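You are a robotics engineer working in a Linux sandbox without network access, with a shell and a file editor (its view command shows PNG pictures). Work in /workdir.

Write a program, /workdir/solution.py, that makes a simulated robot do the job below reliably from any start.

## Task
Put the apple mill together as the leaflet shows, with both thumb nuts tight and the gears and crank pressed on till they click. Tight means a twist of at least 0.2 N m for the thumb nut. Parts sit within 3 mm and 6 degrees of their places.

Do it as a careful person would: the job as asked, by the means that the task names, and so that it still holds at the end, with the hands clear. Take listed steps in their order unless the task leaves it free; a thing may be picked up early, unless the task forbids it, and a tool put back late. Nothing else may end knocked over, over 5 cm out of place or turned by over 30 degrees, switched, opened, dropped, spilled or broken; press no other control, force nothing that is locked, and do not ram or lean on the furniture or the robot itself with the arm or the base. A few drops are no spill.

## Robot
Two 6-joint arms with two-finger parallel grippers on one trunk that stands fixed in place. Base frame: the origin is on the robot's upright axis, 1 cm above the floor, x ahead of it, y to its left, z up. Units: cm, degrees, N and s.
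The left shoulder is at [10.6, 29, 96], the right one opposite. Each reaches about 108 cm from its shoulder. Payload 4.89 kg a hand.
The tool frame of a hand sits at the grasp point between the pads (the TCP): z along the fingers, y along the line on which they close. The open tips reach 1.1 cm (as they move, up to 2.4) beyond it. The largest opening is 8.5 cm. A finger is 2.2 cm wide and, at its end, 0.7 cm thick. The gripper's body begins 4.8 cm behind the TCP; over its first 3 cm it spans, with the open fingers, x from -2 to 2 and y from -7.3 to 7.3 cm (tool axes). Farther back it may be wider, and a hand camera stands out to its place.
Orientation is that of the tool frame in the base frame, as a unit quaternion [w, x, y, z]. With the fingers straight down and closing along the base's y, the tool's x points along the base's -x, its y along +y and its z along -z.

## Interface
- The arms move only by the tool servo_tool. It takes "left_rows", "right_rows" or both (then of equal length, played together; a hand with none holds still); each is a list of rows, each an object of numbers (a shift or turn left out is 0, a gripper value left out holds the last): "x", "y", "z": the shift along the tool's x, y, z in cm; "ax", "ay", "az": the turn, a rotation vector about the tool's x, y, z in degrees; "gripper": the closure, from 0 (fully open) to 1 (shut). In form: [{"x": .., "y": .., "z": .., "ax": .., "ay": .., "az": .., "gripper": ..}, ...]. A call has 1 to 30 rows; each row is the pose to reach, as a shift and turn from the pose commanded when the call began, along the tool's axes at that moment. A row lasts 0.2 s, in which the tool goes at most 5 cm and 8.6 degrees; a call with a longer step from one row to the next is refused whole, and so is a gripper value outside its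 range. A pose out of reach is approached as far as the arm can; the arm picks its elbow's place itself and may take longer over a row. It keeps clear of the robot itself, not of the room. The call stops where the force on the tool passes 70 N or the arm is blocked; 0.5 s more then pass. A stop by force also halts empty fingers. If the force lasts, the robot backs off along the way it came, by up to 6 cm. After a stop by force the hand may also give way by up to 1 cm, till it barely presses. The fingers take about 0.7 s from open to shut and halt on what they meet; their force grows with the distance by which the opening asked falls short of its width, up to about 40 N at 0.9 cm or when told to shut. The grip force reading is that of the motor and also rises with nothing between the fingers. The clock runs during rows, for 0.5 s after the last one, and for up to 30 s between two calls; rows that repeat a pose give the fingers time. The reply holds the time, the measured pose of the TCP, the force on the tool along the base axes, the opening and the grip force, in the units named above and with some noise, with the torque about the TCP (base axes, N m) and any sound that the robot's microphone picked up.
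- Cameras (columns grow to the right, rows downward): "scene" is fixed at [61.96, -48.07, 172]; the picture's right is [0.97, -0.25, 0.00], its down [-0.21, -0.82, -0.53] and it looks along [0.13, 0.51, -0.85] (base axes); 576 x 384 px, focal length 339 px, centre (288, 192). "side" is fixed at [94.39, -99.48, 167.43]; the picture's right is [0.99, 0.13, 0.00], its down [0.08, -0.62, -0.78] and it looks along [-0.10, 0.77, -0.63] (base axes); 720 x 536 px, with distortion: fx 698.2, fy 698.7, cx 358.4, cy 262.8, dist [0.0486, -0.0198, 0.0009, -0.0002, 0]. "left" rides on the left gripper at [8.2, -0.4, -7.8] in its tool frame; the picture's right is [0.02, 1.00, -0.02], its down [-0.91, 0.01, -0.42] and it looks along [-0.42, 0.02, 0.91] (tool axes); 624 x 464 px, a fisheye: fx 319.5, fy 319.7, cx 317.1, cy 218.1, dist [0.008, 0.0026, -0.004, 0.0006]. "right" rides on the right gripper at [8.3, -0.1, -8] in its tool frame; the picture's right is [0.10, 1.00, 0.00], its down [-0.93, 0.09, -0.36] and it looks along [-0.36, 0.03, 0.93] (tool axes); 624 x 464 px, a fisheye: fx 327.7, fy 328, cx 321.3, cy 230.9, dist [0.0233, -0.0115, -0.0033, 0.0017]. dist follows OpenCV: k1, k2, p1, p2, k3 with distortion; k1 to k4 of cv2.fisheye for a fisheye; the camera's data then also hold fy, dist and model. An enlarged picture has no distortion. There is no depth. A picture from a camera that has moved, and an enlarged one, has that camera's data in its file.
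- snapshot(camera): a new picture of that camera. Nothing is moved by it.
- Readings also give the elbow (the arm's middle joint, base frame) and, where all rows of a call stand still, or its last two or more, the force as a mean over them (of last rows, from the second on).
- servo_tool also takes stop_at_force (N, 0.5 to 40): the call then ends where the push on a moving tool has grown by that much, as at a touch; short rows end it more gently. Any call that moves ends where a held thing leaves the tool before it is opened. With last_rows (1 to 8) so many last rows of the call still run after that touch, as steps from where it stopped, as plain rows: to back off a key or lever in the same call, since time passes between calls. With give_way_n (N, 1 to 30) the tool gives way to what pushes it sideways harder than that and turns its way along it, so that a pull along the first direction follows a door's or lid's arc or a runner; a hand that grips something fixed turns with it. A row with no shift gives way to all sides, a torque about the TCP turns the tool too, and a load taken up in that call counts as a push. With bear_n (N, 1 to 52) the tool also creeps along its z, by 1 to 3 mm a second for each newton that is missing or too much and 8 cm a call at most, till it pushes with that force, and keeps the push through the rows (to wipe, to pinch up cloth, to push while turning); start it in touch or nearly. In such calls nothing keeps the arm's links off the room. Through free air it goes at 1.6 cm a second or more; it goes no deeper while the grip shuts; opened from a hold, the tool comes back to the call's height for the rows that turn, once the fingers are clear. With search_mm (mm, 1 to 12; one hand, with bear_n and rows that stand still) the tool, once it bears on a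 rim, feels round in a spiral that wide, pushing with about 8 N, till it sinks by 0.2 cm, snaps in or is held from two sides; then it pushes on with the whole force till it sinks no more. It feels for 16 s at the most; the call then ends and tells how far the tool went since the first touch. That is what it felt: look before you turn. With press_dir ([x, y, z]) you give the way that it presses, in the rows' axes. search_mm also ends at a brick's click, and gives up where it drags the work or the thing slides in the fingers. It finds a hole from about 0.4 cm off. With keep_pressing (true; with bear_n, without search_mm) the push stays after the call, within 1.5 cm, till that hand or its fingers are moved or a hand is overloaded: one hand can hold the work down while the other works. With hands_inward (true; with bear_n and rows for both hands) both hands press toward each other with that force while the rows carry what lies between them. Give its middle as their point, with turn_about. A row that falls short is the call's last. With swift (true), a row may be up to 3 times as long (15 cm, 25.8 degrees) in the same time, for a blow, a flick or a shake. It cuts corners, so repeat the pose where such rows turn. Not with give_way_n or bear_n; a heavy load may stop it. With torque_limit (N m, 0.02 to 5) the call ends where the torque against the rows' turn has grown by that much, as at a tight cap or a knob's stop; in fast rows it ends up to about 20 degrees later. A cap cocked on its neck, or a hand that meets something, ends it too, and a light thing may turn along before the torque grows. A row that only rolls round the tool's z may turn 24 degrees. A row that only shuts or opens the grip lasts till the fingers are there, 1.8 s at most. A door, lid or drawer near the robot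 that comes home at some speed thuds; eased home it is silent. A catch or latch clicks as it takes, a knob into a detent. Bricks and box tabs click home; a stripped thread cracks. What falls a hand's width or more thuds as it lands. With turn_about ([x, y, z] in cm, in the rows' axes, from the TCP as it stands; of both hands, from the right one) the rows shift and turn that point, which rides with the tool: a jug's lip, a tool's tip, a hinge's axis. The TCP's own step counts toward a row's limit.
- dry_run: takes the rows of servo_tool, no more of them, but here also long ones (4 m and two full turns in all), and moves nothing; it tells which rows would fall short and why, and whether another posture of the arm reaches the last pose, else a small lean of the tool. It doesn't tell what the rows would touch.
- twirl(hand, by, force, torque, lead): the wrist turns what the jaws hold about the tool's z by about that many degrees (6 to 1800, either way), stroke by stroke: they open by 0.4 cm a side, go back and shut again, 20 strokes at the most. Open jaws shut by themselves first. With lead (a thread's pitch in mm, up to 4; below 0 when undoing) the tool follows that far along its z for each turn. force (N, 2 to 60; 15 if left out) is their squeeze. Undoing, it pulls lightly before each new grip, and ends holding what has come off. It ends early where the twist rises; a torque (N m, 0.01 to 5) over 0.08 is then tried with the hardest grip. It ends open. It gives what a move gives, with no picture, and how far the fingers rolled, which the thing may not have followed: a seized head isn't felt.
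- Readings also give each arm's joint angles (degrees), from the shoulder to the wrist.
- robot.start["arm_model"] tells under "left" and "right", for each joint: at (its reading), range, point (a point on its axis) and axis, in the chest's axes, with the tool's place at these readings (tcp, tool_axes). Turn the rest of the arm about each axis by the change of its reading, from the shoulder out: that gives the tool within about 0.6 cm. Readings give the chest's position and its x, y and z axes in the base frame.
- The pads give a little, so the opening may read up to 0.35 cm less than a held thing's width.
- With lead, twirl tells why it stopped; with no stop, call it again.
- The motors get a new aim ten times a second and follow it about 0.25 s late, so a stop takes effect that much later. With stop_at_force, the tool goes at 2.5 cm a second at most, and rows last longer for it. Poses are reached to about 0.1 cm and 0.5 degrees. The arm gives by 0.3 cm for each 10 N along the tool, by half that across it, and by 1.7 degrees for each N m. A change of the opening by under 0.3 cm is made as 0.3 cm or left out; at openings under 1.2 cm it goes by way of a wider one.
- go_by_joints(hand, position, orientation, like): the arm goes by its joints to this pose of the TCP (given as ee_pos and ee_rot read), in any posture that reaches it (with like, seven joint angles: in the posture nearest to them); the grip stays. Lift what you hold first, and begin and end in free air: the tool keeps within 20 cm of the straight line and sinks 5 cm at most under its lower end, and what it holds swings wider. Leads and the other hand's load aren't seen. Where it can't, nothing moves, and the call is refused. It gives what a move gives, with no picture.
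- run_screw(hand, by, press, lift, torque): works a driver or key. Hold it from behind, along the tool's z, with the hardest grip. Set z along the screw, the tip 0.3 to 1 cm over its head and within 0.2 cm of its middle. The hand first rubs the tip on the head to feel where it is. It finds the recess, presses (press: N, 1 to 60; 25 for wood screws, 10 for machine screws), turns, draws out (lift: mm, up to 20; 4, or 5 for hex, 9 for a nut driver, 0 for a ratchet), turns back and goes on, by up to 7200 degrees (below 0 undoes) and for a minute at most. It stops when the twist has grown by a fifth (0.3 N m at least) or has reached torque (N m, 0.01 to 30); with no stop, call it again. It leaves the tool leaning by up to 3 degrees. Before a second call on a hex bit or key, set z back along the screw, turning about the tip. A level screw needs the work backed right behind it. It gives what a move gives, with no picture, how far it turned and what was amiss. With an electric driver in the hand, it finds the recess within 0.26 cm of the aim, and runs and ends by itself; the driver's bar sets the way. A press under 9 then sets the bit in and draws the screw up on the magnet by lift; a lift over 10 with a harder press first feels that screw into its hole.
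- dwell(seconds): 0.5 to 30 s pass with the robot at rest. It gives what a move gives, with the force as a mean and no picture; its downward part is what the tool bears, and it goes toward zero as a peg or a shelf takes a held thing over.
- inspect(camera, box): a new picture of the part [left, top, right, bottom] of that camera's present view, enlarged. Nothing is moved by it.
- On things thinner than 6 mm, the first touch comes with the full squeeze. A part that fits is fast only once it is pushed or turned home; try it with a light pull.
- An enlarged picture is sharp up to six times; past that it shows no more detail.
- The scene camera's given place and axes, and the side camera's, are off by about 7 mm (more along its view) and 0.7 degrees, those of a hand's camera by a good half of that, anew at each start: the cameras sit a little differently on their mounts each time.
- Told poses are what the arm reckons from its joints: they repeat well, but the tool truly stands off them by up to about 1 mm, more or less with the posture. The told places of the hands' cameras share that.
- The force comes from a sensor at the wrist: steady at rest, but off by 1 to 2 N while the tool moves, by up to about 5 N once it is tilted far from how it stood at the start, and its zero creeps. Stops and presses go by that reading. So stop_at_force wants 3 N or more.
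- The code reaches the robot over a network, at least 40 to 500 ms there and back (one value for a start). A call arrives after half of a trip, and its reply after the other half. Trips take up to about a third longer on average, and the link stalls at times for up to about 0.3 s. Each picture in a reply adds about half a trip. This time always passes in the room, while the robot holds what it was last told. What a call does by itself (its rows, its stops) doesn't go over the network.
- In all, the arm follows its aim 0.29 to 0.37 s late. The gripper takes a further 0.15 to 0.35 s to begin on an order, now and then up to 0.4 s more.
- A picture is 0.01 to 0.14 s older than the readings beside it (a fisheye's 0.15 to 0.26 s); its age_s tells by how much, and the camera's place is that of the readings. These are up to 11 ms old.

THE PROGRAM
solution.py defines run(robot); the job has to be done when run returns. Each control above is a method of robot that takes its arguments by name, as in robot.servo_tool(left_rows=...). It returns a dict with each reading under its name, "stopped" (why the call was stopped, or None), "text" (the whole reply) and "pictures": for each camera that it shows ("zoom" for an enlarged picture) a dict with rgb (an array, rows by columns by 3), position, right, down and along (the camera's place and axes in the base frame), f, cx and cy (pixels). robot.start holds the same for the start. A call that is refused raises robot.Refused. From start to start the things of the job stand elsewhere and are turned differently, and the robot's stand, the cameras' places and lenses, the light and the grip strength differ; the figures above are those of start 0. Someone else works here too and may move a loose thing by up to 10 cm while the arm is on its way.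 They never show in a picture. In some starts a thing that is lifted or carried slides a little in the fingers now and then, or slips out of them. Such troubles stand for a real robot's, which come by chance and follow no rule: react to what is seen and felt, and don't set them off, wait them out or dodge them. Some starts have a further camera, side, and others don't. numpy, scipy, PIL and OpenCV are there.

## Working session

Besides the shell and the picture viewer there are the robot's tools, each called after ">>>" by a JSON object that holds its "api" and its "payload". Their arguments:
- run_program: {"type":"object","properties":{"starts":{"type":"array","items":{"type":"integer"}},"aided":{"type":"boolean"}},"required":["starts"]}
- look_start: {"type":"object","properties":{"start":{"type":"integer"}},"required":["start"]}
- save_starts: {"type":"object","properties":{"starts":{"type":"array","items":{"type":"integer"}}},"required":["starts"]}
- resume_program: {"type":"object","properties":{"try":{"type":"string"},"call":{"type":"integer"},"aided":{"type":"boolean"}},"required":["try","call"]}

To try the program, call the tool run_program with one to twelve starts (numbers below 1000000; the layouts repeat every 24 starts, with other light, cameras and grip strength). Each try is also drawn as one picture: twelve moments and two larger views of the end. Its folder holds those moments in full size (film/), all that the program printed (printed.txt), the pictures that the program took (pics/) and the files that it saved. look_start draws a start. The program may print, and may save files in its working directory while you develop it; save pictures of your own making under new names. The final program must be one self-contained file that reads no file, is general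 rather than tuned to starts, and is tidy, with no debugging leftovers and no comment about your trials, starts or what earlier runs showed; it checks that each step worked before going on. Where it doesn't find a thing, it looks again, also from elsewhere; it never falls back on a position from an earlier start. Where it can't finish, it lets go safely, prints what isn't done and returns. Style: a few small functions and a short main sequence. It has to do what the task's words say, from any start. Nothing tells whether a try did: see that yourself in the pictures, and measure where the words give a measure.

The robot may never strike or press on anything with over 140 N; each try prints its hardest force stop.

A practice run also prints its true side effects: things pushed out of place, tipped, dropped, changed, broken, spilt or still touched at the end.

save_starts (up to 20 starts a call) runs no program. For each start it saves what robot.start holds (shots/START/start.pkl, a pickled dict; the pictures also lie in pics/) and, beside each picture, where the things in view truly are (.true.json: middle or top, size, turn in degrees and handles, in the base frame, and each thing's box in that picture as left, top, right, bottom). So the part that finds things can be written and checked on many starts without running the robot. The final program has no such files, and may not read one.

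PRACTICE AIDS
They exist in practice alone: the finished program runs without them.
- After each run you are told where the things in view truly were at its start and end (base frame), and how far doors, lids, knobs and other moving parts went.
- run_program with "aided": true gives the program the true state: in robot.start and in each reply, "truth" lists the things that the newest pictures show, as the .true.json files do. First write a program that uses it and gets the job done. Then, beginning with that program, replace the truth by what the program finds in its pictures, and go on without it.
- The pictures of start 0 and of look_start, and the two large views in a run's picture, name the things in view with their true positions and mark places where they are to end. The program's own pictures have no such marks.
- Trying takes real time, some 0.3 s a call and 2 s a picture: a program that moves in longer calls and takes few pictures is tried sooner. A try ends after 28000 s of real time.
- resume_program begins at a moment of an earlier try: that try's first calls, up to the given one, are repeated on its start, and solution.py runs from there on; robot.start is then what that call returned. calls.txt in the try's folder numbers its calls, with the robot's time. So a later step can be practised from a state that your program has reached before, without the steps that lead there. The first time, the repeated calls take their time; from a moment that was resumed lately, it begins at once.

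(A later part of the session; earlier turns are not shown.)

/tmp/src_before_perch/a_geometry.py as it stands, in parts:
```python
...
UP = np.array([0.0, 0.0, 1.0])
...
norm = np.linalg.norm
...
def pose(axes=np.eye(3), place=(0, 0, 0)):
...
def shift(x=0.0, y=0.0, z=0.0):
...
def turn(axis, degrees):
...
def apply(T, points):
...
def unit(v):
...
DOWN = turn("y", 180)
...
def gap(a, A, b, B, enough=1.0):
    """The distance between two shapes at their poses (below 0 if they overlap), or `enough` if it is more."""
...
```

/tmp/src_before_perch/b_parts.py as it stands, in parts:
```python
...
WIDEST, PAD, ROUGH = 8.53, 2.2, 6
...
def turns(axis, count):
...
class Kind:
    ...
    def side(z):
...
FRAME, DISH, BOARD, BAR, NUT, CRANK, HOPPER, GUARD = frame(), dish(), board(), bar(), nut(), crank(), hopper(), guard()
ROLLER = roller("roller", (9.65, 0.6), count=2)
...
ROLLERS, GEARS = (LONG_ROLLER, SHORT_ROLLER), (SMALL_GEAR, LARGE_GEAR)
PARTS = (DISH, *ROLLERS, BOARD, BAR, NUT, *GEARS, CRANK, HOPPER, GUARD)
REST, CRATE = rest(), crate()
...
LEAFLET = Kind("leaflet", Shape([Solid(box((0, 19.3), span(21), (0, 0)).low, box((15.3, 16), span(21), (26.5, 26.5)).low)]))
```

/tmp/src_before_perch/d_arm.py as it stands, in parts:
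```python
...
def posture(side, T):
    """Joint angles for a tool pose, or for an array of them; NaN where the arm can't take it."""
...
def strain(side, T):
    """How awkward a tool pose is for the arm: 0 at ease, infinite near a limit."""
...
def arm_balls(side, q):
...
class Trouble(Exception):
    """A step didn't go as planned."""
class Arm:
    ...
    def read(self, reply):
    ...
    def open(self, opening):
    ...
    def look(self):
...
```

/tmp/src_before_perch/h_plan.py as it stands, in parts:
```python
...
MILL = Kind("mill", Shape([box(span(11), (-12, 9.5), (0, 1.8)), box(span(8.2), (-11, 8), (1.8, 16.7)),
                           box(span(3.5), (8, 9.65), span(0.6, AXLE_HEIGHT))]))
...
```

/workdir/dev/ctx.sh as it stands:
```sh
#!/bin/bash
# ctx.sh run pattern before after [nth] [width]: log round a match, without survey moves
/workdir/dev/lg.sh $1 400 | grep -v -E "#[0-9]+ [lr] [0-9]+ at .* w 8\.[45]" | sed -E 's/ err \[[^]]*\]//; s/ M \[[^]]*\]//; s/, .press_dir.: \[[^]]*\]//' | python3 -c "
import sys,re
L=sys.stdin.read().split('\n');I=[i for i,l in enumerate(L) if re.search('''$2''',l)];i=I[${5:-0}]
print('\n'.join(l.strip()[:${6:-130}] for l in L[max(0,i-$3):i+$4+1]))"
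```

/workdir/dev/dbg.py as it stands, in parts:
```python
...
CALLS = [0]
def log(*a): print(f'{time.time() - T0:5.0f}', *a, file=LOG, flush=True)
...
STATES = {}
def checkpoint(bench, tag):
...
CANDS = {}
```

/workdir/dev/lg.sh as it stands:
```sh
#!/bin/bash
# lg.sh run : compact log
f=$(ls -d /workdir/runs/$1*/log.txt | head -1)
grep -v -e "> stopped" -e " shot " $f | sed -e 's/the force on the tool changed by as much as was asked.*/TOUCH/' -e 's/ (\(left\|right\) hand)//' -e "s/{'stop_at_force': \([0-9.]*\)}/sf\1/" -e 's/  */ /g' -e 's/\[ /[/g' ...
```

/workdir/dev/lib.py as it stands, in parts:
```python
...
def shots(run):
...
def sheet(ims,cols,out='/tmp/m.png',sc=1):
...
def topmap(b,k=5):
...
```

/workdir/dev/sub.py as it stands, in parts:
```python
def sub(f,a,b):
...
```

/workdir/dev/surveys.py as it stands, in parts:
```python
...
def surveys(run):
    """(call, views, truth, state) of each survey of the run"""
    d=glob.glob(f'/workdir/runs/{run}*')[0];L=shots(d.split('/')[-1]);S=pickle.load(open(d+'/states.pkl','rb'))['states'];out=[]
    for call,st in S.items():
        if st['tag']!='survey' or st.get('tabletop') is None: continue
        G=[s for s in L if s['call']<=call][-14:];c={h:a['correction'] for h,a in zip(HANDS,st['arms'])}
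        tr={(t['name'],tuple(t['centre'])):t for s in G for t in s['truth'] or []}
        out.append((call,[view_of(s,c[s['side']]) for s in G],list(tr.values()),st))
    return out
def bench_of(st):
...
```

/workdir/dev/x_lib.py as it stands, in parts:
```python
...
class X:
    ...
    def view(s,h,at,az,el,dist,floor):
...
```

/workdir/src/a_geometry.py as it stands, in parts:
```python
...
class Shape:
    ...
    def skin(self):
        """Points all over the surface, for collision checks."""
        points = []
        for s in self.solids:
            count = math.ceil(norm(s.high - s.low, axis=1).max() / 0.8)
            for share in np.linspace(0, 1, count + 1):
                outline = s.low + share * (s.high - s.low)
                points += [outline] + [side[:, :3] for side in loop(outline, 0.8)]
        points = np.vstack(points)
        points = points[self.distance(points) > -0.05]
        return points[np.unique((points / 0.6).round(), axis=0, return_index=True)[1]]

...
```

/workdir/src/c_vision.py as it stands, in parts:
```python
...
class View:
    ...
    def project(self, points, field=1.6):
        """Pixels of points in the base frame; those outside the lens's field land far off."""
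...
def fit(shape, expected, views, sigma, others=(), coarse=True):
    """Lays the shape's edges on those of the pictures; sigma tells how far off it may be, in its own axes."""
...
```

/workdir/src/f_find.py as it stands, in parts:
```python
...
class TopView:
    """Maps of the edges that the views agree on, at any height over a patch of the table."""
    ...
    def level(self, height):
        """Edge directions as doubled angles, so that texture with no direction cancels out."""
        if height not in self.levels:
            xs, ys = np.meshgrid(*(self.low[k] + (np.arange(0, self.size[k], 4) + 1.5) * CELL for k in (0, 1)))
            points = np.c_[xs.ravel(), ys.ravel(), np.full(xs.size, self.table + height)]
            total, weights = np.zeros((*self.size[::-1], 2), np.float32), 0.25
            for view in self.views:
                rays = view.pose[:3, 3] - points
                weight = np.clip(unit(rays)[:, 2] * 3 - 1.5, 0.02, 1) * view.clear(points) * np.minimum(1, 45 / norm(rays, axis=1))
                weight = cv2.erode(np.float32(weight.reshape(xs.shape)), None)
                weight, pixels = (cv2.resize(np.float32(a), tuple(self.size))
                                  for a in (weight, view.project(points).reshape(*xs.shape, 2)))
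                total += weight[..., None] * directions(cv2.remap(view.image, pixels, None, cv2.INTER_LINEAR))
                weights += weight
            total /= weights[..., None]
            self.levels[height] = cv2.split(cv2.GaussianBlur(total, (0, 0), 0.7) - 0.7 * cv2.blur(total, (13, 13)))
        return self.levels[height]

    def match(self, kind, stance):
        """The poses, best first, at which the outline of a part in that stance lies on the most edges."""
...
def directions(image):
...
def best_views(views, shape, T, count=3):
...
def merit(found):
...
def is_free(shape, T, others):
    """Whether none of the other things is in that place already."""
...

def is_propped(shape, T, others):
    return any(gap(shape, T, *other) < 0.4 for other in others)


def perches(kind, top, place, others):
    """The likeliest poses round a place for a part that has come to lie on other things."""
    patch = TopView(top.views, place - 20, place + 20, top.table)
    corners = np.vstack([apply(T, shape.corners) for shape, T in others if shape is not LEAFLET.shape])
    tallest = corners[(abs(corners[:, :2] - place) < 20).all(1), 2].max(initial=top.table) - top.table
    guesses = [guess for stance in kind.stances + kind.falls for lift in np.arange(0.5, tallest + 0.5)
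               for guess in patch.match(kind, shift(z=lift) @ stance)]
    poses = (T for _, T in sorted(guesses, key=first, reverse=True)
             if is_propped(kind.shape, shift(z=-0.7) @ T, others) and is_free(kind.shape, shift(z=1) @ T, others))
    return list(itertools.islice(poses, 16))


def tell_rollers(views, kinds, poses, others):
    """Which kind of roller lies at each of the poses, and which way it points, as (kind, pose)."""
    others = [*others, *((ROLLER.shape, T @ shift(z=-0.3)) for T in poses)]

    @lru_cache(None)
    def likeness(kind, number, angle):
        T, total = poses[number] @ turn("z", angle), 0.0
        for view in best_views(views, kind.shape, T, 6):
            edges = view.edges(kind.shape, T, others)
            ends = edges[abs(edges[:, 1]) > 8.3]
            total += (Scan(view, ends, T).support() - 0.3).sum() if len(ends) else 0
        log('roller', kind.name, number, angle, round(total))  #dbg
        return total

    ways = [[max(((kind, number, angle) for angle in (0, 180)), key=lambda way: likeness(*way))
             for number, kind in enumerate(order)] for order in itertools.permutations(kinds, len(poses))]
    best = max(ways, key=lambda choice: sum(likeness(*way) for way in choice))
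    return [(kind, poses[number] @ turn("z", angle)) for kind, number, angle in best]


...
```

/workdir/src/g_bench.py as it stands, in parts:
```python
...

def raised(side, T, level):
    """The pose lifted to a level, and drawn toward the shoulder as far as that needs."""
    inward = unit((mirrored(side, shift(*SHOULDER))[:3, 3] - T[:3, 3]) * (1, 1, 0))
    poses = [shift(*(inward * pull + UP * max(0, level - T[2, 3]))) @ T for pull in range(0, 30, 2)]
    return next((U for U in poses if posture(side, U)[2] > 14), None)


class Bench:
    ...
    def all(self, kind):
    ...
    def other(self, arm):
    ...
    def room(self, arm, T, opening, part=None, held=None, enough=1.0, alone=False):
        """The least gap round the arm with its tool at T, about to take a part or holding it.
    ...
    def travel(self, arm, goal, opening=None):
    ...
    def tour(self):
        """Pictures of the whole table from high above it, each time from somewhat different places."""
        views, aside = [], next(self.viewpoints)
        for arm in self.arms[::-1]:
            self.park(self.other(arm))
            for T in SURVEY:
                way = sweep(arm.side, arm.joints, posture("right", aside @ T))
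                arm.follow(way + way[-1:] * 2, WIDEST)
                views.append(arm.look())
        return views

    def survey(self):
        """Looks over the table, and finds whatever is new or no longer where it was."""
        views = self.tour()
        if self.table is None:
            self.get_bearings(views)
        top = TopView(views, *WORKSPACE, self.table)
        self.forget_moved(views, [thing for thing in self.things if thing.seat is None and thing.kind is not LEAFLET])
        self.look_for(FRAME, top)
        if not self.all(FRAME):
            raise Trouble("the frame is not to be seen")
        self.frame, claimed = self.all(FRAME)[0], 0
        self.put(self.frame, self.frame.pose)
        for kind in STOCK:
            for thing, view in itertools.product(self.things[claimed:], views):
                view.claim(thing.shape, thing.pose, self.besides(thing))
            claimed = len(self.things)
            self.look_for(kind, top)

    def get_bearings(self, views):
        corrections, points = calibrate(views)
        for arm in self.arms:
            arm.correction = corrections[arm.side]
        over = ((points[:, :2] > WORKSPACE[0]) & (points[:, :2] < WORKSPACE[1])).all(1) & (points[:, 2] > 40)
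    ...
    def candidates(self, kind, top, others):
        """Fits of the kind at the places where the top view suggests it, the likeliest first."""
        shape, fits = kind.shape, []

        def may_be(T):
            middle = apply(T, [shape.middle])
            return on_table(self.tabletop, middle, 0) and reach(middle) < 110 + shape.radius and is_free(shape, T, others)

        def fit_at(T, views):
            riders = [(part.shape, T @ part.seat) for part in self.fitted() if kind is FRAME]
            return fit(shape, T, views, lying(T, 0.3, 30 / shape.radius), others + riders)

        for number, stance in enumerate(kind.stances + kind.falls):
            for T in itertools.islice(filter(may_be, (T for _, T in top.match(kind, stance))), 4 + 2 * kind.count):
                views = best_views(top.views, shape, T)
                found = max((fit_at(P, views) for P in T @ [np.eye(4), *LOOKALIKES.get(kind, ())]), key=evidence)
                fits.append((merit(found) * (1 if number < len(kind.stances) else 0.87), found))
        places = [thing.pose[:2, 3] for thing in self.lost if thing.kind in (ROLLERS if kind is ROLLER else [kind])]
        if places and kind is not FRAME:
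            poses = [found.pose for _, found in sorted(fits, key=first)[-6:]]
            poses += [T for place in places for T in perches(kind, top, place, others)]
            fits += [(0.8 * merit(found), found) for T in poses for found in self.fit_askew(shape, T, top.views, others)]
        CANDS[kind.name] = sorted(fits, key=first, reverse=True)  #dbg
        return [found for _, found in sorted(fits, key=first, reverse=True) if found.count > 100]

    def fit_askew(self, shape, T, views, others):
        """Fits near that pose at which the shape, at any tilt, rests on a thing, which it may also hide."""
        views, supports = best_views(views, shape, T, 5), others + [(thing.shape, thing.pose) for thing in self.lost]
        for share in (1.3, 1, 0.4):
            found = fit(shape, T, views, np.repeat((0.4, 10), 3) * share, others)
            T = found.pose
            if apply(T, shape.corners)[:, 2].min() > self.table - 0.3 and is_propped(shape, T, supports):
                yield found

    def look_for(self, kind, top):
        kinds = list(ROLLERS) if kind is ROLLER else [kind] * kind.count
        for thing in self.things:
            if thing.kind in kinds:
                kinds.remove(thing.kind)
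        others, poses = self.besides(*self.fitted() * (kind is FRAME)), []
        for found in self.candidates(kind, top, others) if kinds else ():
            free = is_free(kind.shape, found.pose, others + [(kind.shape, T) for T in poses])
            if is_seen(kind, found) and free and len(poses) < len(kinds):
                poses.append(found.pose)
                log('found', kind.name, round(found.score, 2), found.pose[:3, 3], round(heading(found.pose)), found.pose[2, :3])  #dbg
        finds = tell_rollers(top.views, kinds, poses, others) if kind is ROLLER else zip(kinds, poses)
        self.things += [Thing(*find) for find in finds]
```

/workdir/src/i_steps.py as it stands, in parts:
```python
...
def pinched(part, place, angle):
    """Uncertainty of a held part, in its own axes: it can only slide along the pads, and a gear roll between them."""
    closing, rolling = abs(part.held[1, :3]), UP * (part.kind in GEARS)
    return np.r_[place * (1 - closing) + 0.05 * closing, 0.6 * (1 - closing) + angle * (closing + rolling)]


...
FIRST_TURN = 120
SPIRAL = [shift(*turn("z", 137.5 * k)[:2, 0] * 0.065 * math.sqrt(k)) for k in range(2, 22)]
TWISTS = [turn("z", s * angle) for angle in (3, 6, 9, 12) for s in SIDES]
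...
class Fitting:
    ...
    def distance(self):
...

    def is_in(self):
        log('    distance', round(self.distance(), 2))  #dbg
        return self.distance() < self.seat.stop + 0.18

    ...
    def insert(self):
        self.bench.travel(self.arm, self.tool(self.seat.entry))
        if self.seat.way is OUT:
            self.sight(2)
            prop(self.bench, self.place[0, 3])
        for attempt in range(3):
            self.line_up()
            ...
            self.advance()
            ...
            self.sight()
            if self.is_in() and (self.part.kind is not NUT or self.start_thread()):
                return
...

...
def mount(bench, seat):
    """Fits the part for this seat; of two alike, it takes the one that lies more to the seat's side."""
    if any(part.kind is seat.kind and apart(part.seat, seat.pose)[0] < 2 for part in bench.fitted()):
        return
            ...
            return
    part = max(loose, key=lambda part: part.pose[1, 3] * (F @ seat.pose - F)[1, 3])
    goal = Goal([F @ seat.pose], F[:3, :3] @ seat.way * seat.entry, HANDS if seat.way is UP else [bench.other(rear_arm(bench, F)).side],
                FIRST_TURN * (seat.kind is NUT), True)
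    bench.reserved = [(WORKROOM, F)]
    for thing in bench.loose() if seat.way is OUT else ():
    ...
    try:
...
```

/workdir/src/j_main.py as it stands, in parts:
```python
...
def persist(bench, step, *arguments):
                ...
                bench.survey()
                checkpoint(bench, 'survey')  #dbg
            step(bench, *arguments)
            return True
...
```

View /tmp/m.png

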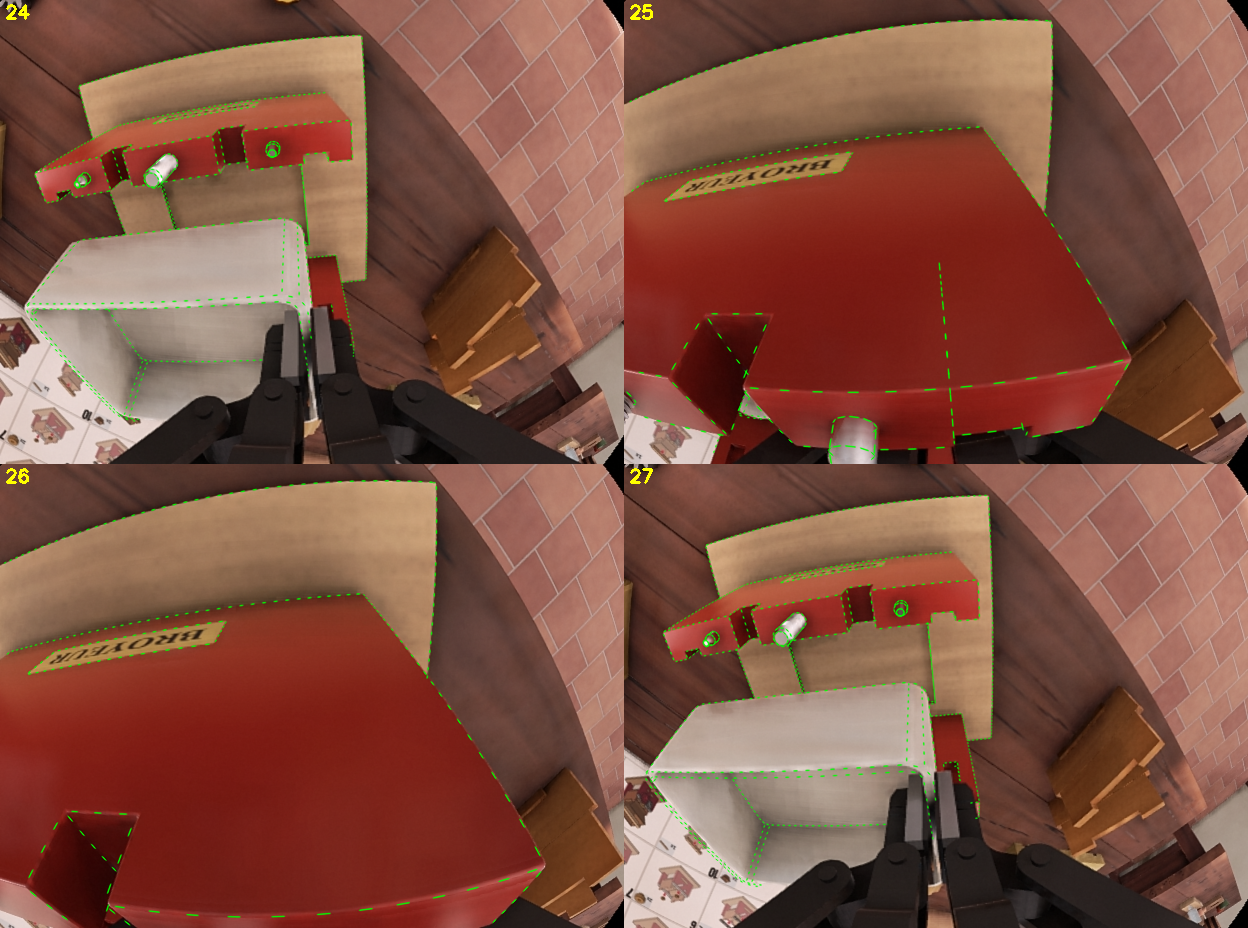

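```bash
cd /workdir && dev/ctx.sh 035_start105 "DROP scraper board" 0 40 | grep -E "found|plan|fit frame|DROP"; echo; dev/br.sh 035_start106 | cut -c1-260 | sed -n 3,14p;  dev/ctx.sh 035_start106 "DROP bearing" 0 36 | grep -E "found|plan|fit frame|DROP"; dev/ctx.sh 035_start106 "forearm" 12 3 0 170 | grep -v -E " fit (bear|thumb|apple|large|small|crank|long|short|roller|finger|hopper)"; echo; dev/br.sh 035_start107 | cut -c1-230 | sed -n '2,5p;10,20p'; dev/lg.sh 035_start107 100 | grep -E "found|DROP|TROUBLE" | tail -n +17
```

```text
1823 TROUBLE DROP scraper board seat [73.54 23.77 87.54]
1878 fit frame .63 2684 [-.06 .03 .04 -.07 .05 -.05]
1891 plan scraper board left 1.2 direct [73.57 23.79 82.75] tool z [0 . -1.] [. 0 -1.]
1914 fit frame .67 543 [-.07 .04 .02 .04 .08 -.11]
1917 fit frame .67 539 [-.02 .01 .03 . .01 .02]
1920 fit frame .67 542 [0 0 -.02 .01 .07 .03]

288 thumb nut left .0 direct 
313 frame right .0 direct 
354 pulp dish left .0 direct d-.04 d-.06 seat .62 [-.1 . -.06 -.46 .41 -.14] @90 
387 long roller right .0 direct d-.02 d-.01 seat .61 [. .06 -.05 .81 -.03 .3] @107 
421 short roller right 3.3 direct d.05 d.07 seat .69 [.06 .05 -.07 .44 . -.08] @122 
450 scraper board left 1.2 direct TROUBLE DROP scraper board way [68.1 7.12 92.82] TROUBLE let go @163 
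543 scraper board left 18.1 stopover TROUBLE the left arm was stopped in row 23: the arm was blocked (forearm on something outs @208 
653 scraper board right 1.2 direct d2.47 FEEL [-.3, -.06, -.02] d2.43 FEEL [.08, -.02, -.1] SLID d2.47 d2.48 d2.52 d2.49 d2.5 d2.49 d2.5 d2.51 d2.49 d2.49 d2.5 d2.49 d2.51 d2.5 d2.49 d2.53 d2.5 d2.52 d2.7 d2.67 d2.53 d2.51 TROUBLE the scraper board doesn't go 
1020 scraper board left 18.4 stopover 
1057 scraper board left 1.5 direct d-.06 d-.03 seat .74 [.06 . -.03 .1 -.48 -.14] @368 
1091 scraper board left 1.3 direct d-.09 d-.04 seat .76 [-.05 0 .01 .04 .51 .06] @383 
1120 bearing bar right 3.2 direct TROUBLE DROP bearing bar seat [73.22 -2.26 89.65] TROUBLE let go @424 
1143 TROUBLE DROP bearing bar seat [73.22 -2.26 89.65]
538 checkpoint 163 survey
543 plan scraper board left 18.1 stopover [81. -18. 74.87] tool z [.09 -.66 -.74] [.44 -.51 -.74]
554 #164 l 21 at [65.31 26.13 91.21] F [-.7 1.2 -1.9] w 4.51
556 fit scraper board .74 193 [-.1 0 .06 0 .01 .19]
557 #166 l 3 at [65.71 23.38 88.29] F [-.2 1.9 -2.1] w 4.51
558 #167 l 12 sf6 at [66.17 20.02 84.58] F [-.4 1.5 -1.8] w 4.51
559 #168 l 1 at [66.19 20.03 84.6] F [. 1.5 -1.1] w 2.92
561 #169 l 7 sf16 at [66.15 20.03 87.63] F [-.8 1.5 -2.9] w 2.92
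566 #170 l 23 at [76.26 -19.54 90.29] F [.8 . -1.3] w 2.92 stopped in row 23: the arm was blocked (forearm on something outside); the commanded pose is now the measured o
566 > the left forearm leant on something, up to 71 N
566 > hardest press of base, trunk or arm so far: 69 N
566 > stops so far: 1

260 pulp dish right .0 direct 
312 frame left .0 direct 
342 frame left .0 direct 
363 pulp dish right .0 direct TROUBLE the fingers met something on their way to the pulp dish @114 
697 scraper board left 1.1 direct d.08 d.05 seat .7 [-.07 -.01 -.03 .02 .46 -.47] @258 
730 bearing bar right 2.4 direct TROUBLE DROP bearing bar way [72.64 -34.18 85.82] HEARD: THUD TROUBLE let go @298 
816 bearing bar right 2.4 direct TROUBLE DROP bearing bar seat [70.5 -2.71 88.59] TROUBLE let go @339 
919 bearing bar right 2.7 direct d2.05 FEEL [-.23, -.02, .05] d1.23 FEEL [-.09, .15, -.08] d1.17 d2.05 d1.13 d1.13 d1.15 d1.16 d1.17 d1.26 d1.16 d1.16 d1.28 d1.15 d1.26 d1.21 d1.15 d1.35 d1.21 d1.19 d1.28 d1.19 d1.28 d1.25 d1.18 d
1340 hopper right .8 direct 
1442 bearing bar right 22.1 stopover TROUBLE the bearing bar is not where it was @519 TROUBLE there is no way to move the bearing bar @549 TROUBLE there is no way to move the bearing bar @579 TROUBLE there is no way to move the be
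 257 found apple crate .46 [120.86 42.89 73.07] 87 [0 . 1.]
 374 TROUBLE the fingers met something on their way to the pulp dish 
 438 found pulp dish .6 [70.42 -64.06 73.34] 39 [.03 -.02 1.]
 748 TROUBLE DROP bearing bar way [72.64 -34.18 85.82]
 750 TROUBLE let go 
 816 found bearing bar .86 [75.41 -41.87 73.11] 43 [0 . 1.]
 841 TROUBLE DROP bearing bar seat [70.5 -2.71 88.59]
 843 TROUBLE let go 
 918 found bearing bar .5 [84.51 -21.34 80.81] 18 [0 .99 -.1]
 1242 TROUBLE the bearing bar doesn't go into its place 
 1337 found bearing bar .81 [80.99 -12.03 73.12] 176 [0 0 1.]
 1461 TROUBLE the bearing bar is not where it was 
 1572 found bearing bar .44 [83.65 -12.18 73.15] 176 [-.01 -.01 1.]
 1590 TROUBLE there is no way to move the bearing bar 
 1681 TROUBLE there is no way to move the bearing bar 
 1761 TROUBLE there is no way to move the bearing bar 
 1843 TROUBLE there is no way to move the bearing bar 
```

```bash
cd /workdir; grep -n -A3 -E "^ *170" runs/035_start106/calls.txt | cut -c1-200; python3 - <<'EOF'
exec(open('/workdir/dev/surveys.py').read())
S=pickle.load(open('runs/035_start106/states.pkl','rb'))['states']
b=bench_of(S[163]);L=shots('035_start106')
for s in L:
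    if 163<s['call']<180: print(s['call'],s['side'],s['pose'][:3,3],s['pose'][:3,2],posture(s['side'],s['pose']))
s=[s for s in L if s['call']>170][0]
a=b.arms[0];T=s['pose'].copy();T[:3,3]=(76.26,-19.54,90.29)
z=unit(np.array([.44,-.51,-.74]));y=unit(np.cross(z,UP));T[:3,:3]=np.c_[np.cross(y,z),y,z]
a.pose=T;a.joints=posture('left',T);print(a.joints);print(np.c_[arm_balls('left',a.joints)][8:].round(0).tolist())
print([(t.kind.name,t.pose[:3,3].round(0).tolist()) for t in b.things])
cv2.imwrite('/tmp/t.png',topmap(b,4))
EOF
dev/ctx.sh 035_start106 "forearm leant" 0 14 0 150; ls runs/035_start106/film | head -20
```

```text
170:170 428.3 s servo_tool
171-171 431.0 s servo_tool
172-172 431.1 s snapshot
173-173 433.2 s servo_tool
165 left [65.32 26.15 91.22] [ 0.09 -0.66 -0.74] [-13.73  21.65 108.78 125.28  48.2  -97.72]
172 left [ 71.35 -24.45  87.38] [ 0.62 -0.25 -0.74] [ 40.4   57.88  62.33 160.7  102.18  14.11]
177 left [ 65.81 -22.25  91.23] [ 0.62 -0.25 -0.74] [ 41.95  48.41  74.83 163.55 103.26  15.25]
[ 29.59  54.06  65.38 160.05  76.93 165.23]
[[36.0, 25.0, 121.0, 6.0], [40.0, 23.0, 118.0, 6.0], [43.0, 21.0, 116.0, 5.0], [47.0, 19.0, 114.0, 5.0], [51.0, 16.0, 111.0, 5.0], [55.0, 14.0, 109.0, 5.0], [59.0, 12.0, 106.0, 5.0], [62.0, 10.0, 104.0, 5.0], [66.0, 8.0, 101.0, 5.0], [63.0, 4.0, 102.0, 5.0], [58.0, -3.0, 100.0, 5.0], [60.0, -4.0, 103.0, 5.0], [63.0, -6.0, 106.0, 5.0], [65.0, -6.0, 110.0, 5.0], [66.0, -8.0, 107.0, 5.0], [68.0, -10.0, 104.0, 5.0], [70.0, -12.0, 101.0, 4.0]]
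[('leaflet', [110.0, -15.0, 75.0]), ('frame', [74.0, 5.0, 75.0]), ('hopper', [103.0, 19.0, 75.0]), ('finger guard', [95.0, 41.0, 75.0]), ('pulp dish', [74.0, 5.0, 76.0]), ('long roller', [77.0, 5.0, 86.0]), ('short roller', [71.0, 5.0, 86.0]), ('roller rest', [90.0, -30.0, 75.0]), ('scraper board', [71.0, 19.0, 75.0]), ('crank', [82.0, -55.0, 76.0]), ('large gear', [67.0, -14.0, 75.0]), ('small gear', [71.0, -35.0, 75.0]), ('bearing bar', [64.0, -42.0, 75.0]), ('bearing bar', [97.0, -53.0, 75.0]), ('thumb nut', [90.0, 54.0, 75.0]), ('thumb nut', [65.0, -28.0, 75.0]), ('apple crate', [123.0, 43.0, 75.0])]
566 > the left forearm leant on something, up to 71 N
566 > hardest press of base, trunk or arm so far: 69 N
566 > stops so far: 1
566 TROUBLE the left arm was stopped in row 23: the arm was blocked (forearm on something outside); the commanded pose is now the measured one
568 #171 l 10 at [71.37 -24.43 87.39] F [1.7 -.7 -.1] w 2.92
568 > the left forearm leant on something, up to 13 N
568 > hardest press of base, trunk or arm so far: 69 N
568 > stops so far: 1
570 fit scraper board .67 175 [.01 -.03 .07 -.04 -.22 .02]
570 fit scraper board .66 173 [.03 -.03 .07 .04 -.7 0]
572 #173 l 6 sf6 at [71.39 -24.47 85.02] F [1.4 -.8 .1] w 2.92
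572 > hardest press of base, trunk or arm so far: 69 N
572 > stops so far: 1
573 #174 l 15 sf4 at [71.38 -24.48 84.6] F [1.8 -.7 1.3] w 2.92 stopped in row 9: TOUCH
573 > hardest press of base, trunk or arm so far: 69 N
00_0s.png
01_58s.png
02_145s.png
03_239s.png
04_373s.png
05_643s.png
06_928s.png
07_1205s.png
08_1500s.png
09_1845s.png
10_2316s.png
11_2745s.png
```

View /workdir/runs/035_start106/film.png

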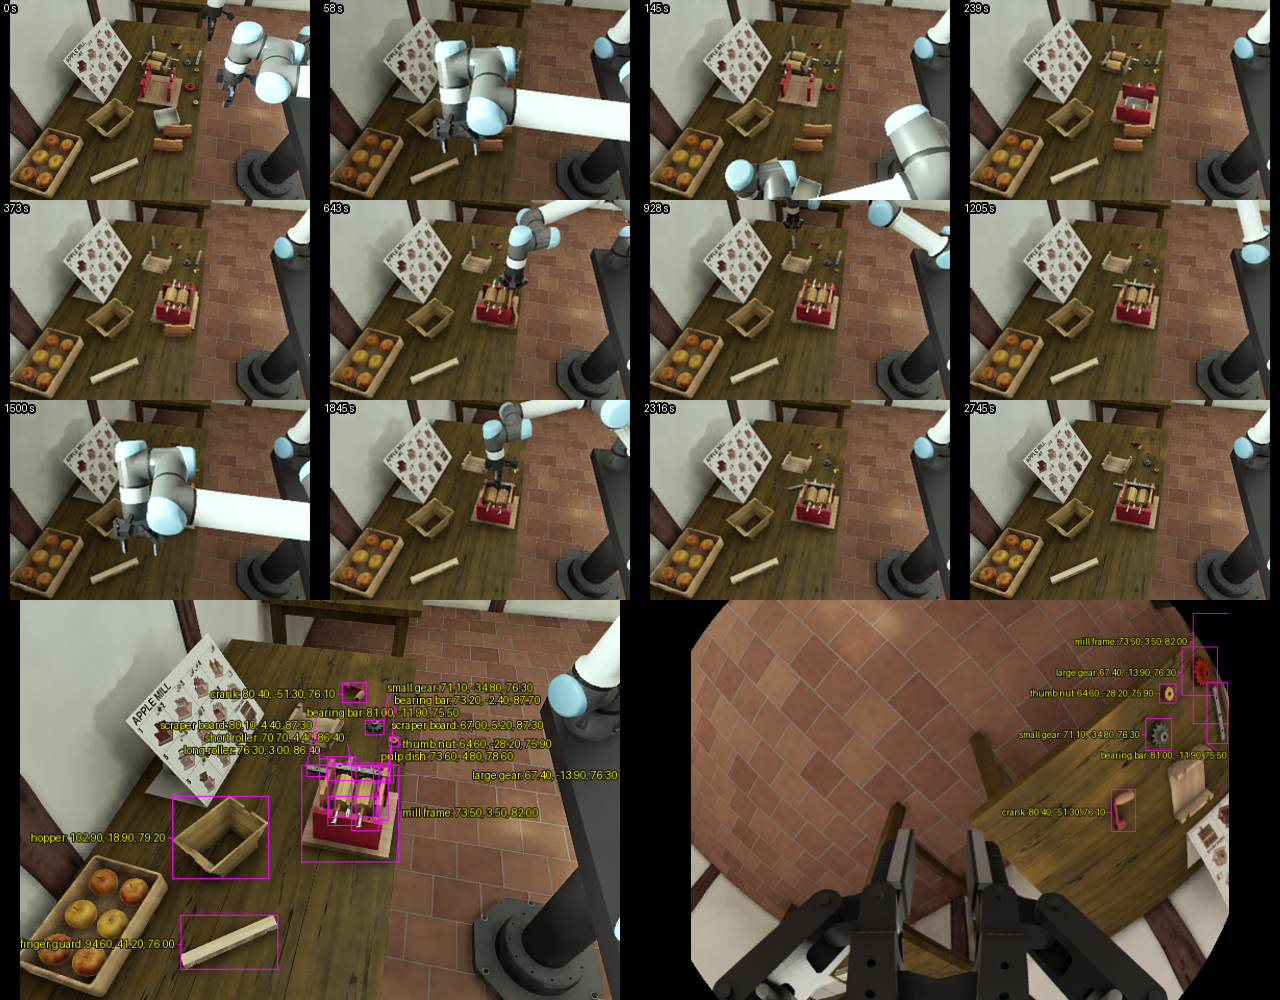

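```bash
cd /workdir && dev/ctx.sh 035_start107 "fingers met" 5 0; python3 dev/tv.py 035_start107 dish 0 125; dev/ctx.sh 035_start83 "fingers met" 5 0;  python3 dev/tv.py 035_start83 hopper 590 700 | head -3; dev/ctx.sh 035_start104 "fingers missed" 6 0;  python3 dev/tv.py 035_start104 guard 400 700 | head -3;  dev/lg.sh 035_start83 100 | grep -E "found|DROP|TROUBLE" | tail -n 10; dev/ctx.sh 034_start100 "fingers missed" 4 0; python3 dev/tv.py 034_start100 dish 0 125 | head -3
```

```text
368 #78 l 1 at [39.91 68.03 113.08] F [-.1 .1 -.3] w 2.6
371 #79 r 17 at [73.65 -66.64 86.77] F [. -1.1 .7] w 1.89
372 fit pulp dish .55 352 [-.03 .04 -.01 -.03 0 -.02]
373 #81 r 3 at [73.75 -66.64 82.79] F [-.1 -.4 1.3] w 1.89
374 #82 r 12 sf6 at [73.75 -66.62 80.] F [-.8 -.2 1.5] w 1.89 stopped in row 9: TOUCH
374 TROUBLE the fingers met something on their way to the pulp dish
16 #38 true [68.5 12.5 75.3] -21.0 0 in tool [-0.27 5.53 11.57] exp [-0.1 -0.13 0.14] | 0.57 [-0.08 0.02 0.06]
17 #45 true [78.0 -63.1 78.2] -141.0 0 in tool [0.02 5.57 2.44] exp [0.03 0.02 0.05] | 0.54 [0.1 -0.03 -0.0] | 0.54 [0.11 -0.03 -0.02]
18 #50 true [78.0 -63.1 75.3] -141.0 0 in tool [-0.06 5.58 11.52] exp [0.0 0.1 0.04] | 0.54 [-0.02 0.04 0.03]
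23 #80 true [78.0 -63.1 75.3] -141.0 0 in tool [-0.05 5.55 11.5] exp [-0.02 0.04 0.03] | 0.55 [0.02 0.03 0.02]
37 #114 true [70.4 -64.1 75.3] -141.0 0 in tool [6.4 -94.91 1.1] exp [7.62 1.03 0.02] | 0.02 [7.63 1.02 0.02]
38 #117 true [70.4 -64.1 75.3] -141.0 0 in tool [-0.06 -5.55 11.77] exp [-0.06 0.03 0.27] | 0.53 [0.08 0.08 0.24]
39 #123 true [71.5 4.4 89.4] 173.0 1 in tool [-0.03 -5.52 2.84] exp [-0.08 0.05 0.28] | 0.41 [-0.03 0.06 0.17] | 0.44 [-0.05 0.01 -0.06]
40 #125 true [71.5 4.5 77.6] 173.0 1 in tool [0.07 -5.56 2.88] exp [-0.05 -0.05 0.32] | 0.35 [-0.01 -0.07 0.22] | 0.45 [-0.02 -0.09 -0.06]
2119 #617 l 28 at [40.02 68.06 112.95] F [-1.5 -.2 1.] w .0
2123 #618 r 23 at [73.23 -56.72 89.9] F [-1.7 -.9 .7] w 2.21
2124 fit hopper .71 581 [.02 .03 .01 -.08 -.05 .11]
2125 #620 r 3 at [73.12 -55.78 85.98] F [-1.5 -1.7 .1] w 2.21
2127 #621 r 11 sf6 at [73.06 -55.18 84.27] F [-1.4 -1.1 1.9] w 2.21 stopped in row 6: TOUCH
2127 TROUBLE the fingers met something on their way to the hopper
189 #619 true [72.0 -48.0 77.3] -171.0 0 in tool [-0.09 5.02 14.51] exp [-0.02 -0.02 -0.02] | 0.71 [-0.03 -0.06 -0.02]
203 #653 true [80.4 -48.5 77.3] -170.0 0 in tool [-5.97 -81.39 6.34] exp [-8.43 0.44 -0.02] | 0.09 [-8.45 0.44 -0.03]
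204 #656 true [80.4 -48.5 77.3] -170.0 0 in tool [-0.1 -5.06 14.46] exp [-0.06 -0.04 -0.05] | 0.76 [-0.01 0.0 -0.01]
1457 #478 r 25 at [39.93 -67.98 112.92] F [-.6 1. .3] w 1.39
1459 #479 l 16 at [69.12 68.52 86.03] F [-.2 .8 -.1] w 3.99
1461 fit finger guard .95 116 [0 .07 .01 0 .01 -.04]
1462 #481 l 3 at [69.11 68.65 81.96] F [-.1 .8 .] w 3.99
1464 #482 l 12 sf6 at [69.1 68.65 76.95] F [.2 .7 .5] w 3.99
1465 #483 l 1 at [69.1 68.65 76.95] F [.2 .8 .3] w .0
1465 TROUBLE the fingers missed the finger guard
131 #480 true [69.0 68.5 75.3] -176.0 0 in tool [0.14 -0.07 10.72] exp [0.07 0.02 0.0] | 0.95 [0.07 0.09 0.02]
145 #515 true [66.2 60.5 75.3] -177.0 0 in tool [-1.4 27.6 49.07] exp [2.87 8.09 0.02] | 0.03 [2.84 8.08 0.02]
146 #517 true [66.2 60.5 75.3] -177.0 0 in tool [0.17 -0.03 10.62] exp [0.13 0.0 -0.03] | 0.94 [0.1 0.05 -0.0]
 741 found roller .59 [72.22 .05 84.56] -29 [-.04 -.03 1.]
 913 TROUBLE DROP thumb nut way [79.59 -16.64 95.54]
 915 TROUBLE let go 
 978 found thumb nut .58 [68.9 -33.25 75.74] 176 [.06 -.03 -1.]
 1109 TROUBLE the thumb nut is not where it was 
 1179 found thumb nut .64 [69.25 -48. 75.78] 178 [.09 -.05 -.99]
 1291 TROUBLE the thumb nut is not where it was 
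 1367 found thumb nut .53 [87.39 -19.4 75.04] 176 [0 0 -1.]
 2127 TROUBLE the fingers met something on their way to the hopper 
 2197 found hopper .68 [80.35 -48.54 73.] 10 [. . 1.]
305 fit pulp dish .5 345 [.08 .01 .01 .02 .01 .22]
306 #37 l 3 at [67.9 35.68 83.26] F [.5 -1.1 .8] w 1.91
308 #38 l 12 sf6 at [67.87 35.67 78.23] F [-.1 -.2 .1] w 1.91
309 #39 l 1 at [67.87 35.66 78.24] F [. .8 .5] w .0
309 TROUBLE the fingers missed the pulp dish
16 #36 true [62.3 34.6 75.7] 9.0 0 in tool [0.04 5.59 11.62] exp [-0.0 0.1 0.1] | 0.50 [0.08 0.13 0.11]
30 #71 true [67.8 38.8 75.7] 10.0 0 in tool [-2.8 0.89 37.89] exp [-5.42 -4.07 0.11] | 0.03 [-5.44 -4.06 0.11]
36 #99 true [67.8 38.8 75.7] 10.0 0 in tool [0.08 -5.59 11.65] exp [0.01 0.1 0.13] | 0.54 [-0.04 0.13 0.09]
```

```bash
cd /workdir && dev/lg.sh 035_start82 100 | grep -E "found|DROP" | tail -n 6; python3 - <<'EOF'
exec(open('/workdir/dev/surveys.py').read())
ims=[]
for run,n,c in(('035_start82',-1,[74.8,2,78.1]),('035_start81',1,[71.1,38.7,77]),('035_start105',8,[68.9,27.3,87.6])):
    call,views,tr,st=surveys(run)[n];print(call,[t for t in tr if norm(np.subtract(t['centre'],c))<1.5])
    for v in best_views(views,NUT.shape,shift(*c),4):
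        p=v.project([c])[0]*2;ims.append(cv2.getRectSubPix(cv2.resize(v.rgb,None,fx=2,fy=2),(280,260),tuple(map(float,p))))
sheet(ims,4)
EOF
```

```text
 983 TROUBLE DROP thumb nut seat [72.87 -2.54 90.]
 1054 found thumb nut .73 [72.85 -2.49 89.07] -1 [. .02 1.]
 1182 TROUBLE DROP small gear seat [74.78 2.99 86.4]
 1268 found small gear .37 [112.14 42.77 78.04] -44 [-.67 .32 -.67]
 1550 found small gear .39 [112.23 44.17 78.09] -56 [-.59 .46 -.67]
 1723 found small gear .75 [113.43 21.76 77.69] -64 [-.95 .27 .19]
620 [{'name': 'small gear', 'centre': [74.8, 2.0, 78.1], 'size': [5.7, 5.7, 2.8], 'yaw': 16.0, 'tilt': 0, 'foot_top_z': [76.7, 79.5]}]
76 []
936 []
```

View /tmp/m.png

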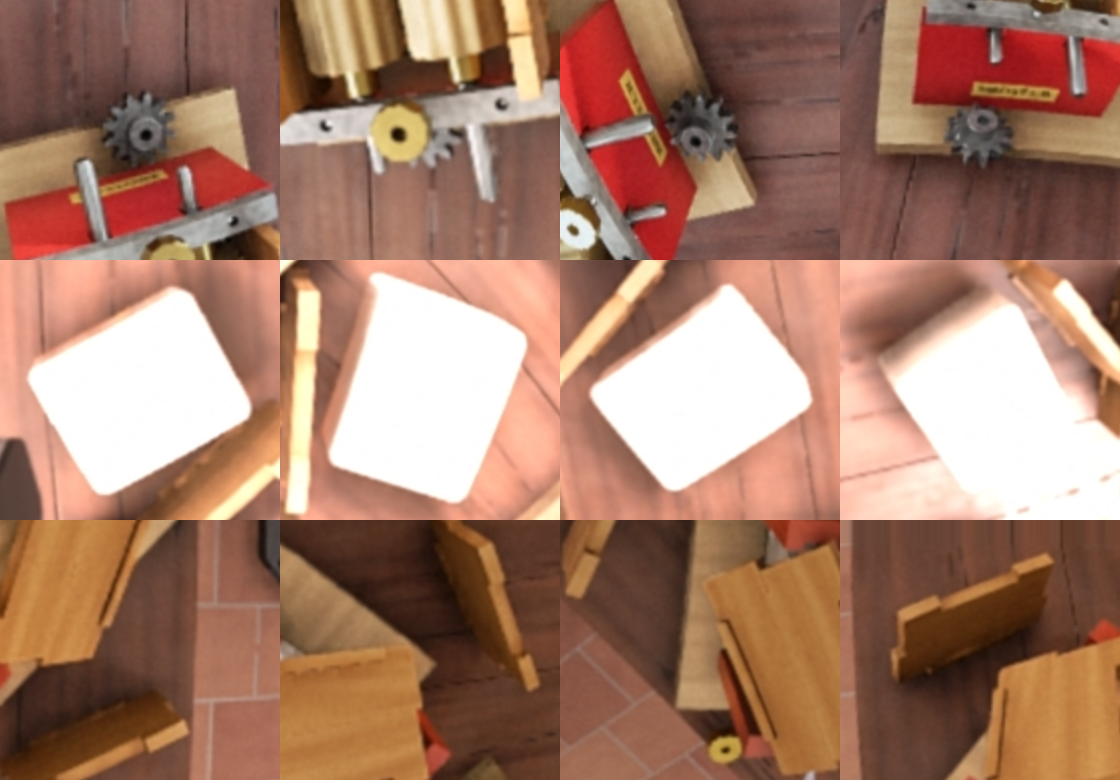

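```bash
cd /workdir && dev/ctx.sh 035_start105 "TROUBLE" 7 12 -1 150; python3 - <<'EOF'
exec(open('dev/sub.py').read())
sub('a','''        """Points all over the surface, for collision checks."""''','''        """Points all over the surface and one within each solid, for collision checks."""''')
sub('a','''        return points[np.unique((points / 0.6).round(), axis=0, return_index=True)[1]]''',
'''        points = points[np.unique((points / 0.6).round(), axis=0, return_index=True)[1]]
        return np.vstack([points] + [np.vstack(s[:2]).mean(0) for s in self.solids])''')
sub('f','''                total += weight[..., None] * directions(cv2.remap(view.image, pixels, None, cv2.INTER_LINEAR))
''','''                image, unclaimed = (cv2.remap(a, pixels, None, cv2.INTER_LINEAR) for a in (view.image, view.unclaimed))
                total += (weight * unclaimed)[..., None] * directions(image)
''')
s=open('src/f_find.py').read()
a=s.index('def is_propped');b=s.index('def tell_rollers')
s=s[:a]+'''def is_propped(shape, T, others):
    return any(gap(shape, T, other, P) < 0.4 for other, P in others if other not in (LEAFLET.shape, CRATE.shape))


def perches(kind, top, last, others):
    """The likeliest poses for a part that has come to lie on other things, under or near its last pose."""
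    place, shape = apply(last, kind.shape.middle)[:2], kind.shape
    patch = TopView(top.views, place - 20, place + 20, top.table)
    corners = np.vstack([apply(T, other.corners) for other, T in others if other is not LEAFLET.shape])
    tallest = corners[(abs(corners[:, :2] - place) < 20).all(1), 2].max(initial=top.table) - top.table

    def rests(T):
        return is_propped(shape, shift(z=-0.7) @ T, others) and is_free(shape, shift(z=1) @ T, others)

    rankings = [[shift(z=-depth) @ last for depth in np.arange(last[2, 3] - top.table, 0, -0.7)]]
    for stance in kind.stances + kind.falls:
        guesses = [guess for lift in np.arange(0.5, tallest + 0.5) for guess in patch.match(kind, shift(z=lift) @ stance)]
        rankings.append([T for _, T in sorted(guesses, key=first, reverse=True)])
    return [T for ranking in rankings for T in itertools.islice(filter(rests, ranking), 10)]


'''+s[b:]
open('src/f_find.py','w').write(s)

s=open('src/g_bench.py').read()
a=s.index('        places = [thing.pose[:2, 3]');b=s.index('        CANDS')
s=s[:a]+'''        lost = [thing for thing in self.lost if thing.kind in (ROLLERS if kind is ROLLER else [kind])]
        if lost and lost[0].kind in PARTS:
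            poses = [found.pose for _, found in sorted(fits, key=first)[-6:]]
            poses += [T for thing in lost for T in perches(kind, top, thing.pose, others)]
            fits += [(0.72 * merit(found), found) for T in poses for found in self.fit_askew(kind, T, top.views, others)]
'''+s[b:]
a=s.index('    def fit_askew');b=s.index('    def look_for')
s=s[:a]+'''    def fit_askew(self, kind, T, views, others):
        """Fits near that pose at which the part, at any tilt, rests on another thing, which it may also hide."""
        shape, views = kind.shape, best_views(views, kind.shape, T, 5)
        supports = others + [(thing.shape, thing.pose) for thing in self.lost if thing.kind is not kind or kind.count > 1]
        for share in (1.3, 1, 0.4):
            found = fit(shape, T, views, np.repeat((0.4, 10), 3) * share, others)
            T = found.pose
            if found.score < 0.2 or found.count < 300:
                return
            if apply(T, shape.corners)[:, 2].min() > self.table - 0.3 and is_propped(shape, T, supports):
                yield found

'''+s[b:]
open('src/g_bench.py','w').write(s)
sub('g','''                views.append(arm.look())
        return views
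''','''                views.append(arm.look())
            for T in overlooks(self.handled) if self.handled else ():
                if strain(arm.side, T) < 1 and self.room(arm, T, WIDEST) >= 1:
                    self.travel(arm, T)
                    views.append(arm.look())
        return views
''')
sub('g','''def raised(side''','''def overlooks(thing):
    """Tool poses high above the table from which the camera sees where a thing was, from all sides."""
    place = shift(*apply(thing.pose, thing.shape.middle)[:2], 84)
    return [place @ T @ turn("x", 22) @ DOWN @ shift(-8, 0, -28) for T in turns("z", 4)]


def raised(side''')
sub('g','''            self.look_for(kind, top)

    def get_bearings''','''            self.look_for(kind, top)
        checkpoint(self, 'survey'); STATES[CALLS[0]].update(views=len(views), drops=[(t.kind.name, t.pose) for t in self.lost])  #dbg
        if self.handled and len(self.all(self.handled.kind)) < self.handled.kind.count:
            raise Trouble(f"the {self.handled.kind.name} is not to be seen")

    def get_bearings''')
sub('j','''                checkpoint(bench, 'survey')  #dbg
''','')
sub('i','''    part = max(loose, key=lambda part: part.pose[1, 3] * (F @ seat.pose - F)[1, 3])
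''','''    part = max(loose, key=lambda part: part.pose[1, 3] * (F @ seat.pose - F)[1, 3])
    if any(thing.kind is seat.kind for thing in bench.lost):
        part = max(reversed(loose), key=lambda part: is_propped(part.shape, shift(z=-1) @ part.pose, [(MILL.shape, F)]))
''')
sub('i','''    """Fits the part for this seat; of two alike, it takes the one that lies more to the seat's side."""''',
'''    """Fits the part for this seat; of two alike, it takes one that had got lost, else the one more to the seat's side."""''')
sub('i','''    def is_in(self):
        log('    distance', round(self.distance(), 2))  #dbg
        return self.distance() < self.seat.stop + 0.18''','''    def is_in(self, slack=0.18):
        log('    distance', round(self.distance(), 2))  #dbg
        return self.distance() < self.seat.stop + slack''')
sub('i','''            if self.is_in() and (self.part.kind is not NUT''','''            if self.is_in(0.18 if self.seat.stop else 0.5) and (self.part.kind is not NUT''')
sub('i','''math.sqrt(k)) for k in range(2, 22)]''','''math.sqrt(k)) for k in (*range(2, 22), 0)]''')
sub('i','''    """Uncertainty of a held part, in its own axes: it can only slide along the pads, and a gear roll between them."""
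    closing, rolling = abs(part.held[1, :3]), UP * (part.kind in GEARS)
    return np.r_[place * (1 - closing) + 0.05 * closing, 0.6 * (1 - closing) + angle * (closing + rolling)]''',
'''    """Uncertainty of a held part, in its own axes: it can slide along the pads, a gear roll between them, the dish sag."""
    closing, rolling, sagging = abs(part.held[1, :3]), UP * (part.kind in GEARS), 0.6 + 0.25 * angle * (part.kind is DISH)
    return np.r_[place * (1 - closing) + 0.05 * closing, sagging * (1 - closing) + angle * (closing + rolling)]''')
EOF
sed -i "s/G=\[s for s in L if s\['call'\]<=call\]\[-14:\]/G=[s for s in L if s['call']<=call][-st.get('views',14):]/" dev/surveys.py; cat dev/inhand2.py
```

```text
3743 #1602 l 30 sf6 at [74.08 24.18 97.14] F [1.8 -.1 -.3] w 1.03 stopped in row 5: TOUCH
3744 fit scraper board .41 104 [. -.02 -.01 -.02 -.17 -.06]
3744 fit scraper board .44 101 [.01 .02 -.24 .15 -.16 -.05]
3744 fit frame .67 580 [-.66 .07 -.01 .01 -.02 .84]
3744 distance 5.76
3749 #1604 l 10 sf10 at [74.05 24.16 98.45] F [4. .6 -1.8] w 1.03
3750 #1605 l 2 sf10 at [74.05 24.17 98.46] F [4.1 .5 -1.5] w 1.03
3750 TROUBLE the scraper board doesn't go into its place
3753 #1606 l 10 at [65.84 33.68 87.54] F [-.3 1.9 .8] w .0 stopped in row 8: the held thing left the tool; the commanded pose is now the measured one
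3756 #1607 l 30 sf4 at [65.88 33.66 82.18] F [-2.7 1.6 1.9] w .0 stopped in row 15: TOUCH

exec(open('/workdir/dev/lib.py').read())
K=kinds();CASES=[]
for d in sorted(sum((glob.glob(f'/workdir/runs/{a}*') for a in sys.argv[1:]),[])):
    L=pickle.load(open(d+'/shots.pkl','rb'));S=pickle.load(open(d+'/states.pkl','rb'));FT=S['fits']
    for i,(a,b) in enumerate(zip(FT,FT[1:])):
        s=L[a['shot']]
        if a['shot']!=b['shot'] or a['name']!=b['name'] or not np.allclose(a['expected'],b['expected']): continue
        sh=K[a['name']].shape;m=lambda T:apply(T,sh.middle)
        if norm(m(a['expected'])-s['pose'][:3,3])>7.5 or a['name']=='frame': continue
        ts=[t for t in s['truth'] or [] if a['name'] in t['name']]
        if not ts: continue
        t=min(ts,key=lambda t:norm(t['centre']-m(a['expected'])));c=np.array(t['centre'])
        if norm(c-m(a['expected']))>4: continue
        st=S['states'][max(k for k in S['states'] if k<=s['call'])]
        fr=[f['pose'] for f in FT[:i+3] if f['name']=='frame' and f['score']>.45];F=fr[-1] if fr else [x[1] for x in st['things'] if x[0]=='frame'][0]
        others=[('frame',F)]+[(x[0],F@x[2]) for x in st['things'] if x[2] is not None]
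        CASES.append(dict(run=d.split('/')[-1],n=a['shot'],shot=s,name=a['name'],expected=a['expected'],centre=c,tilt=t.get('tilt'),others=others))
pickle.dump(CASES,open('/tmp/cases.pkl','wb'));last=None;print(len(CASES))
for c in CASES:
    e=c['centre']-apply(c['expected'],K[c['name']].shape.middle)
    if norm(e)>.3 and last!=(c['run'],c['name'],c['n']-1): print(c['run'],c['n'],c['name'],e,'tool',e@c['shot']['pose'][:3,:3],c['tilt'])
    if norm(e)>.3: last=(c['run'],c['name'],c['n'])
```

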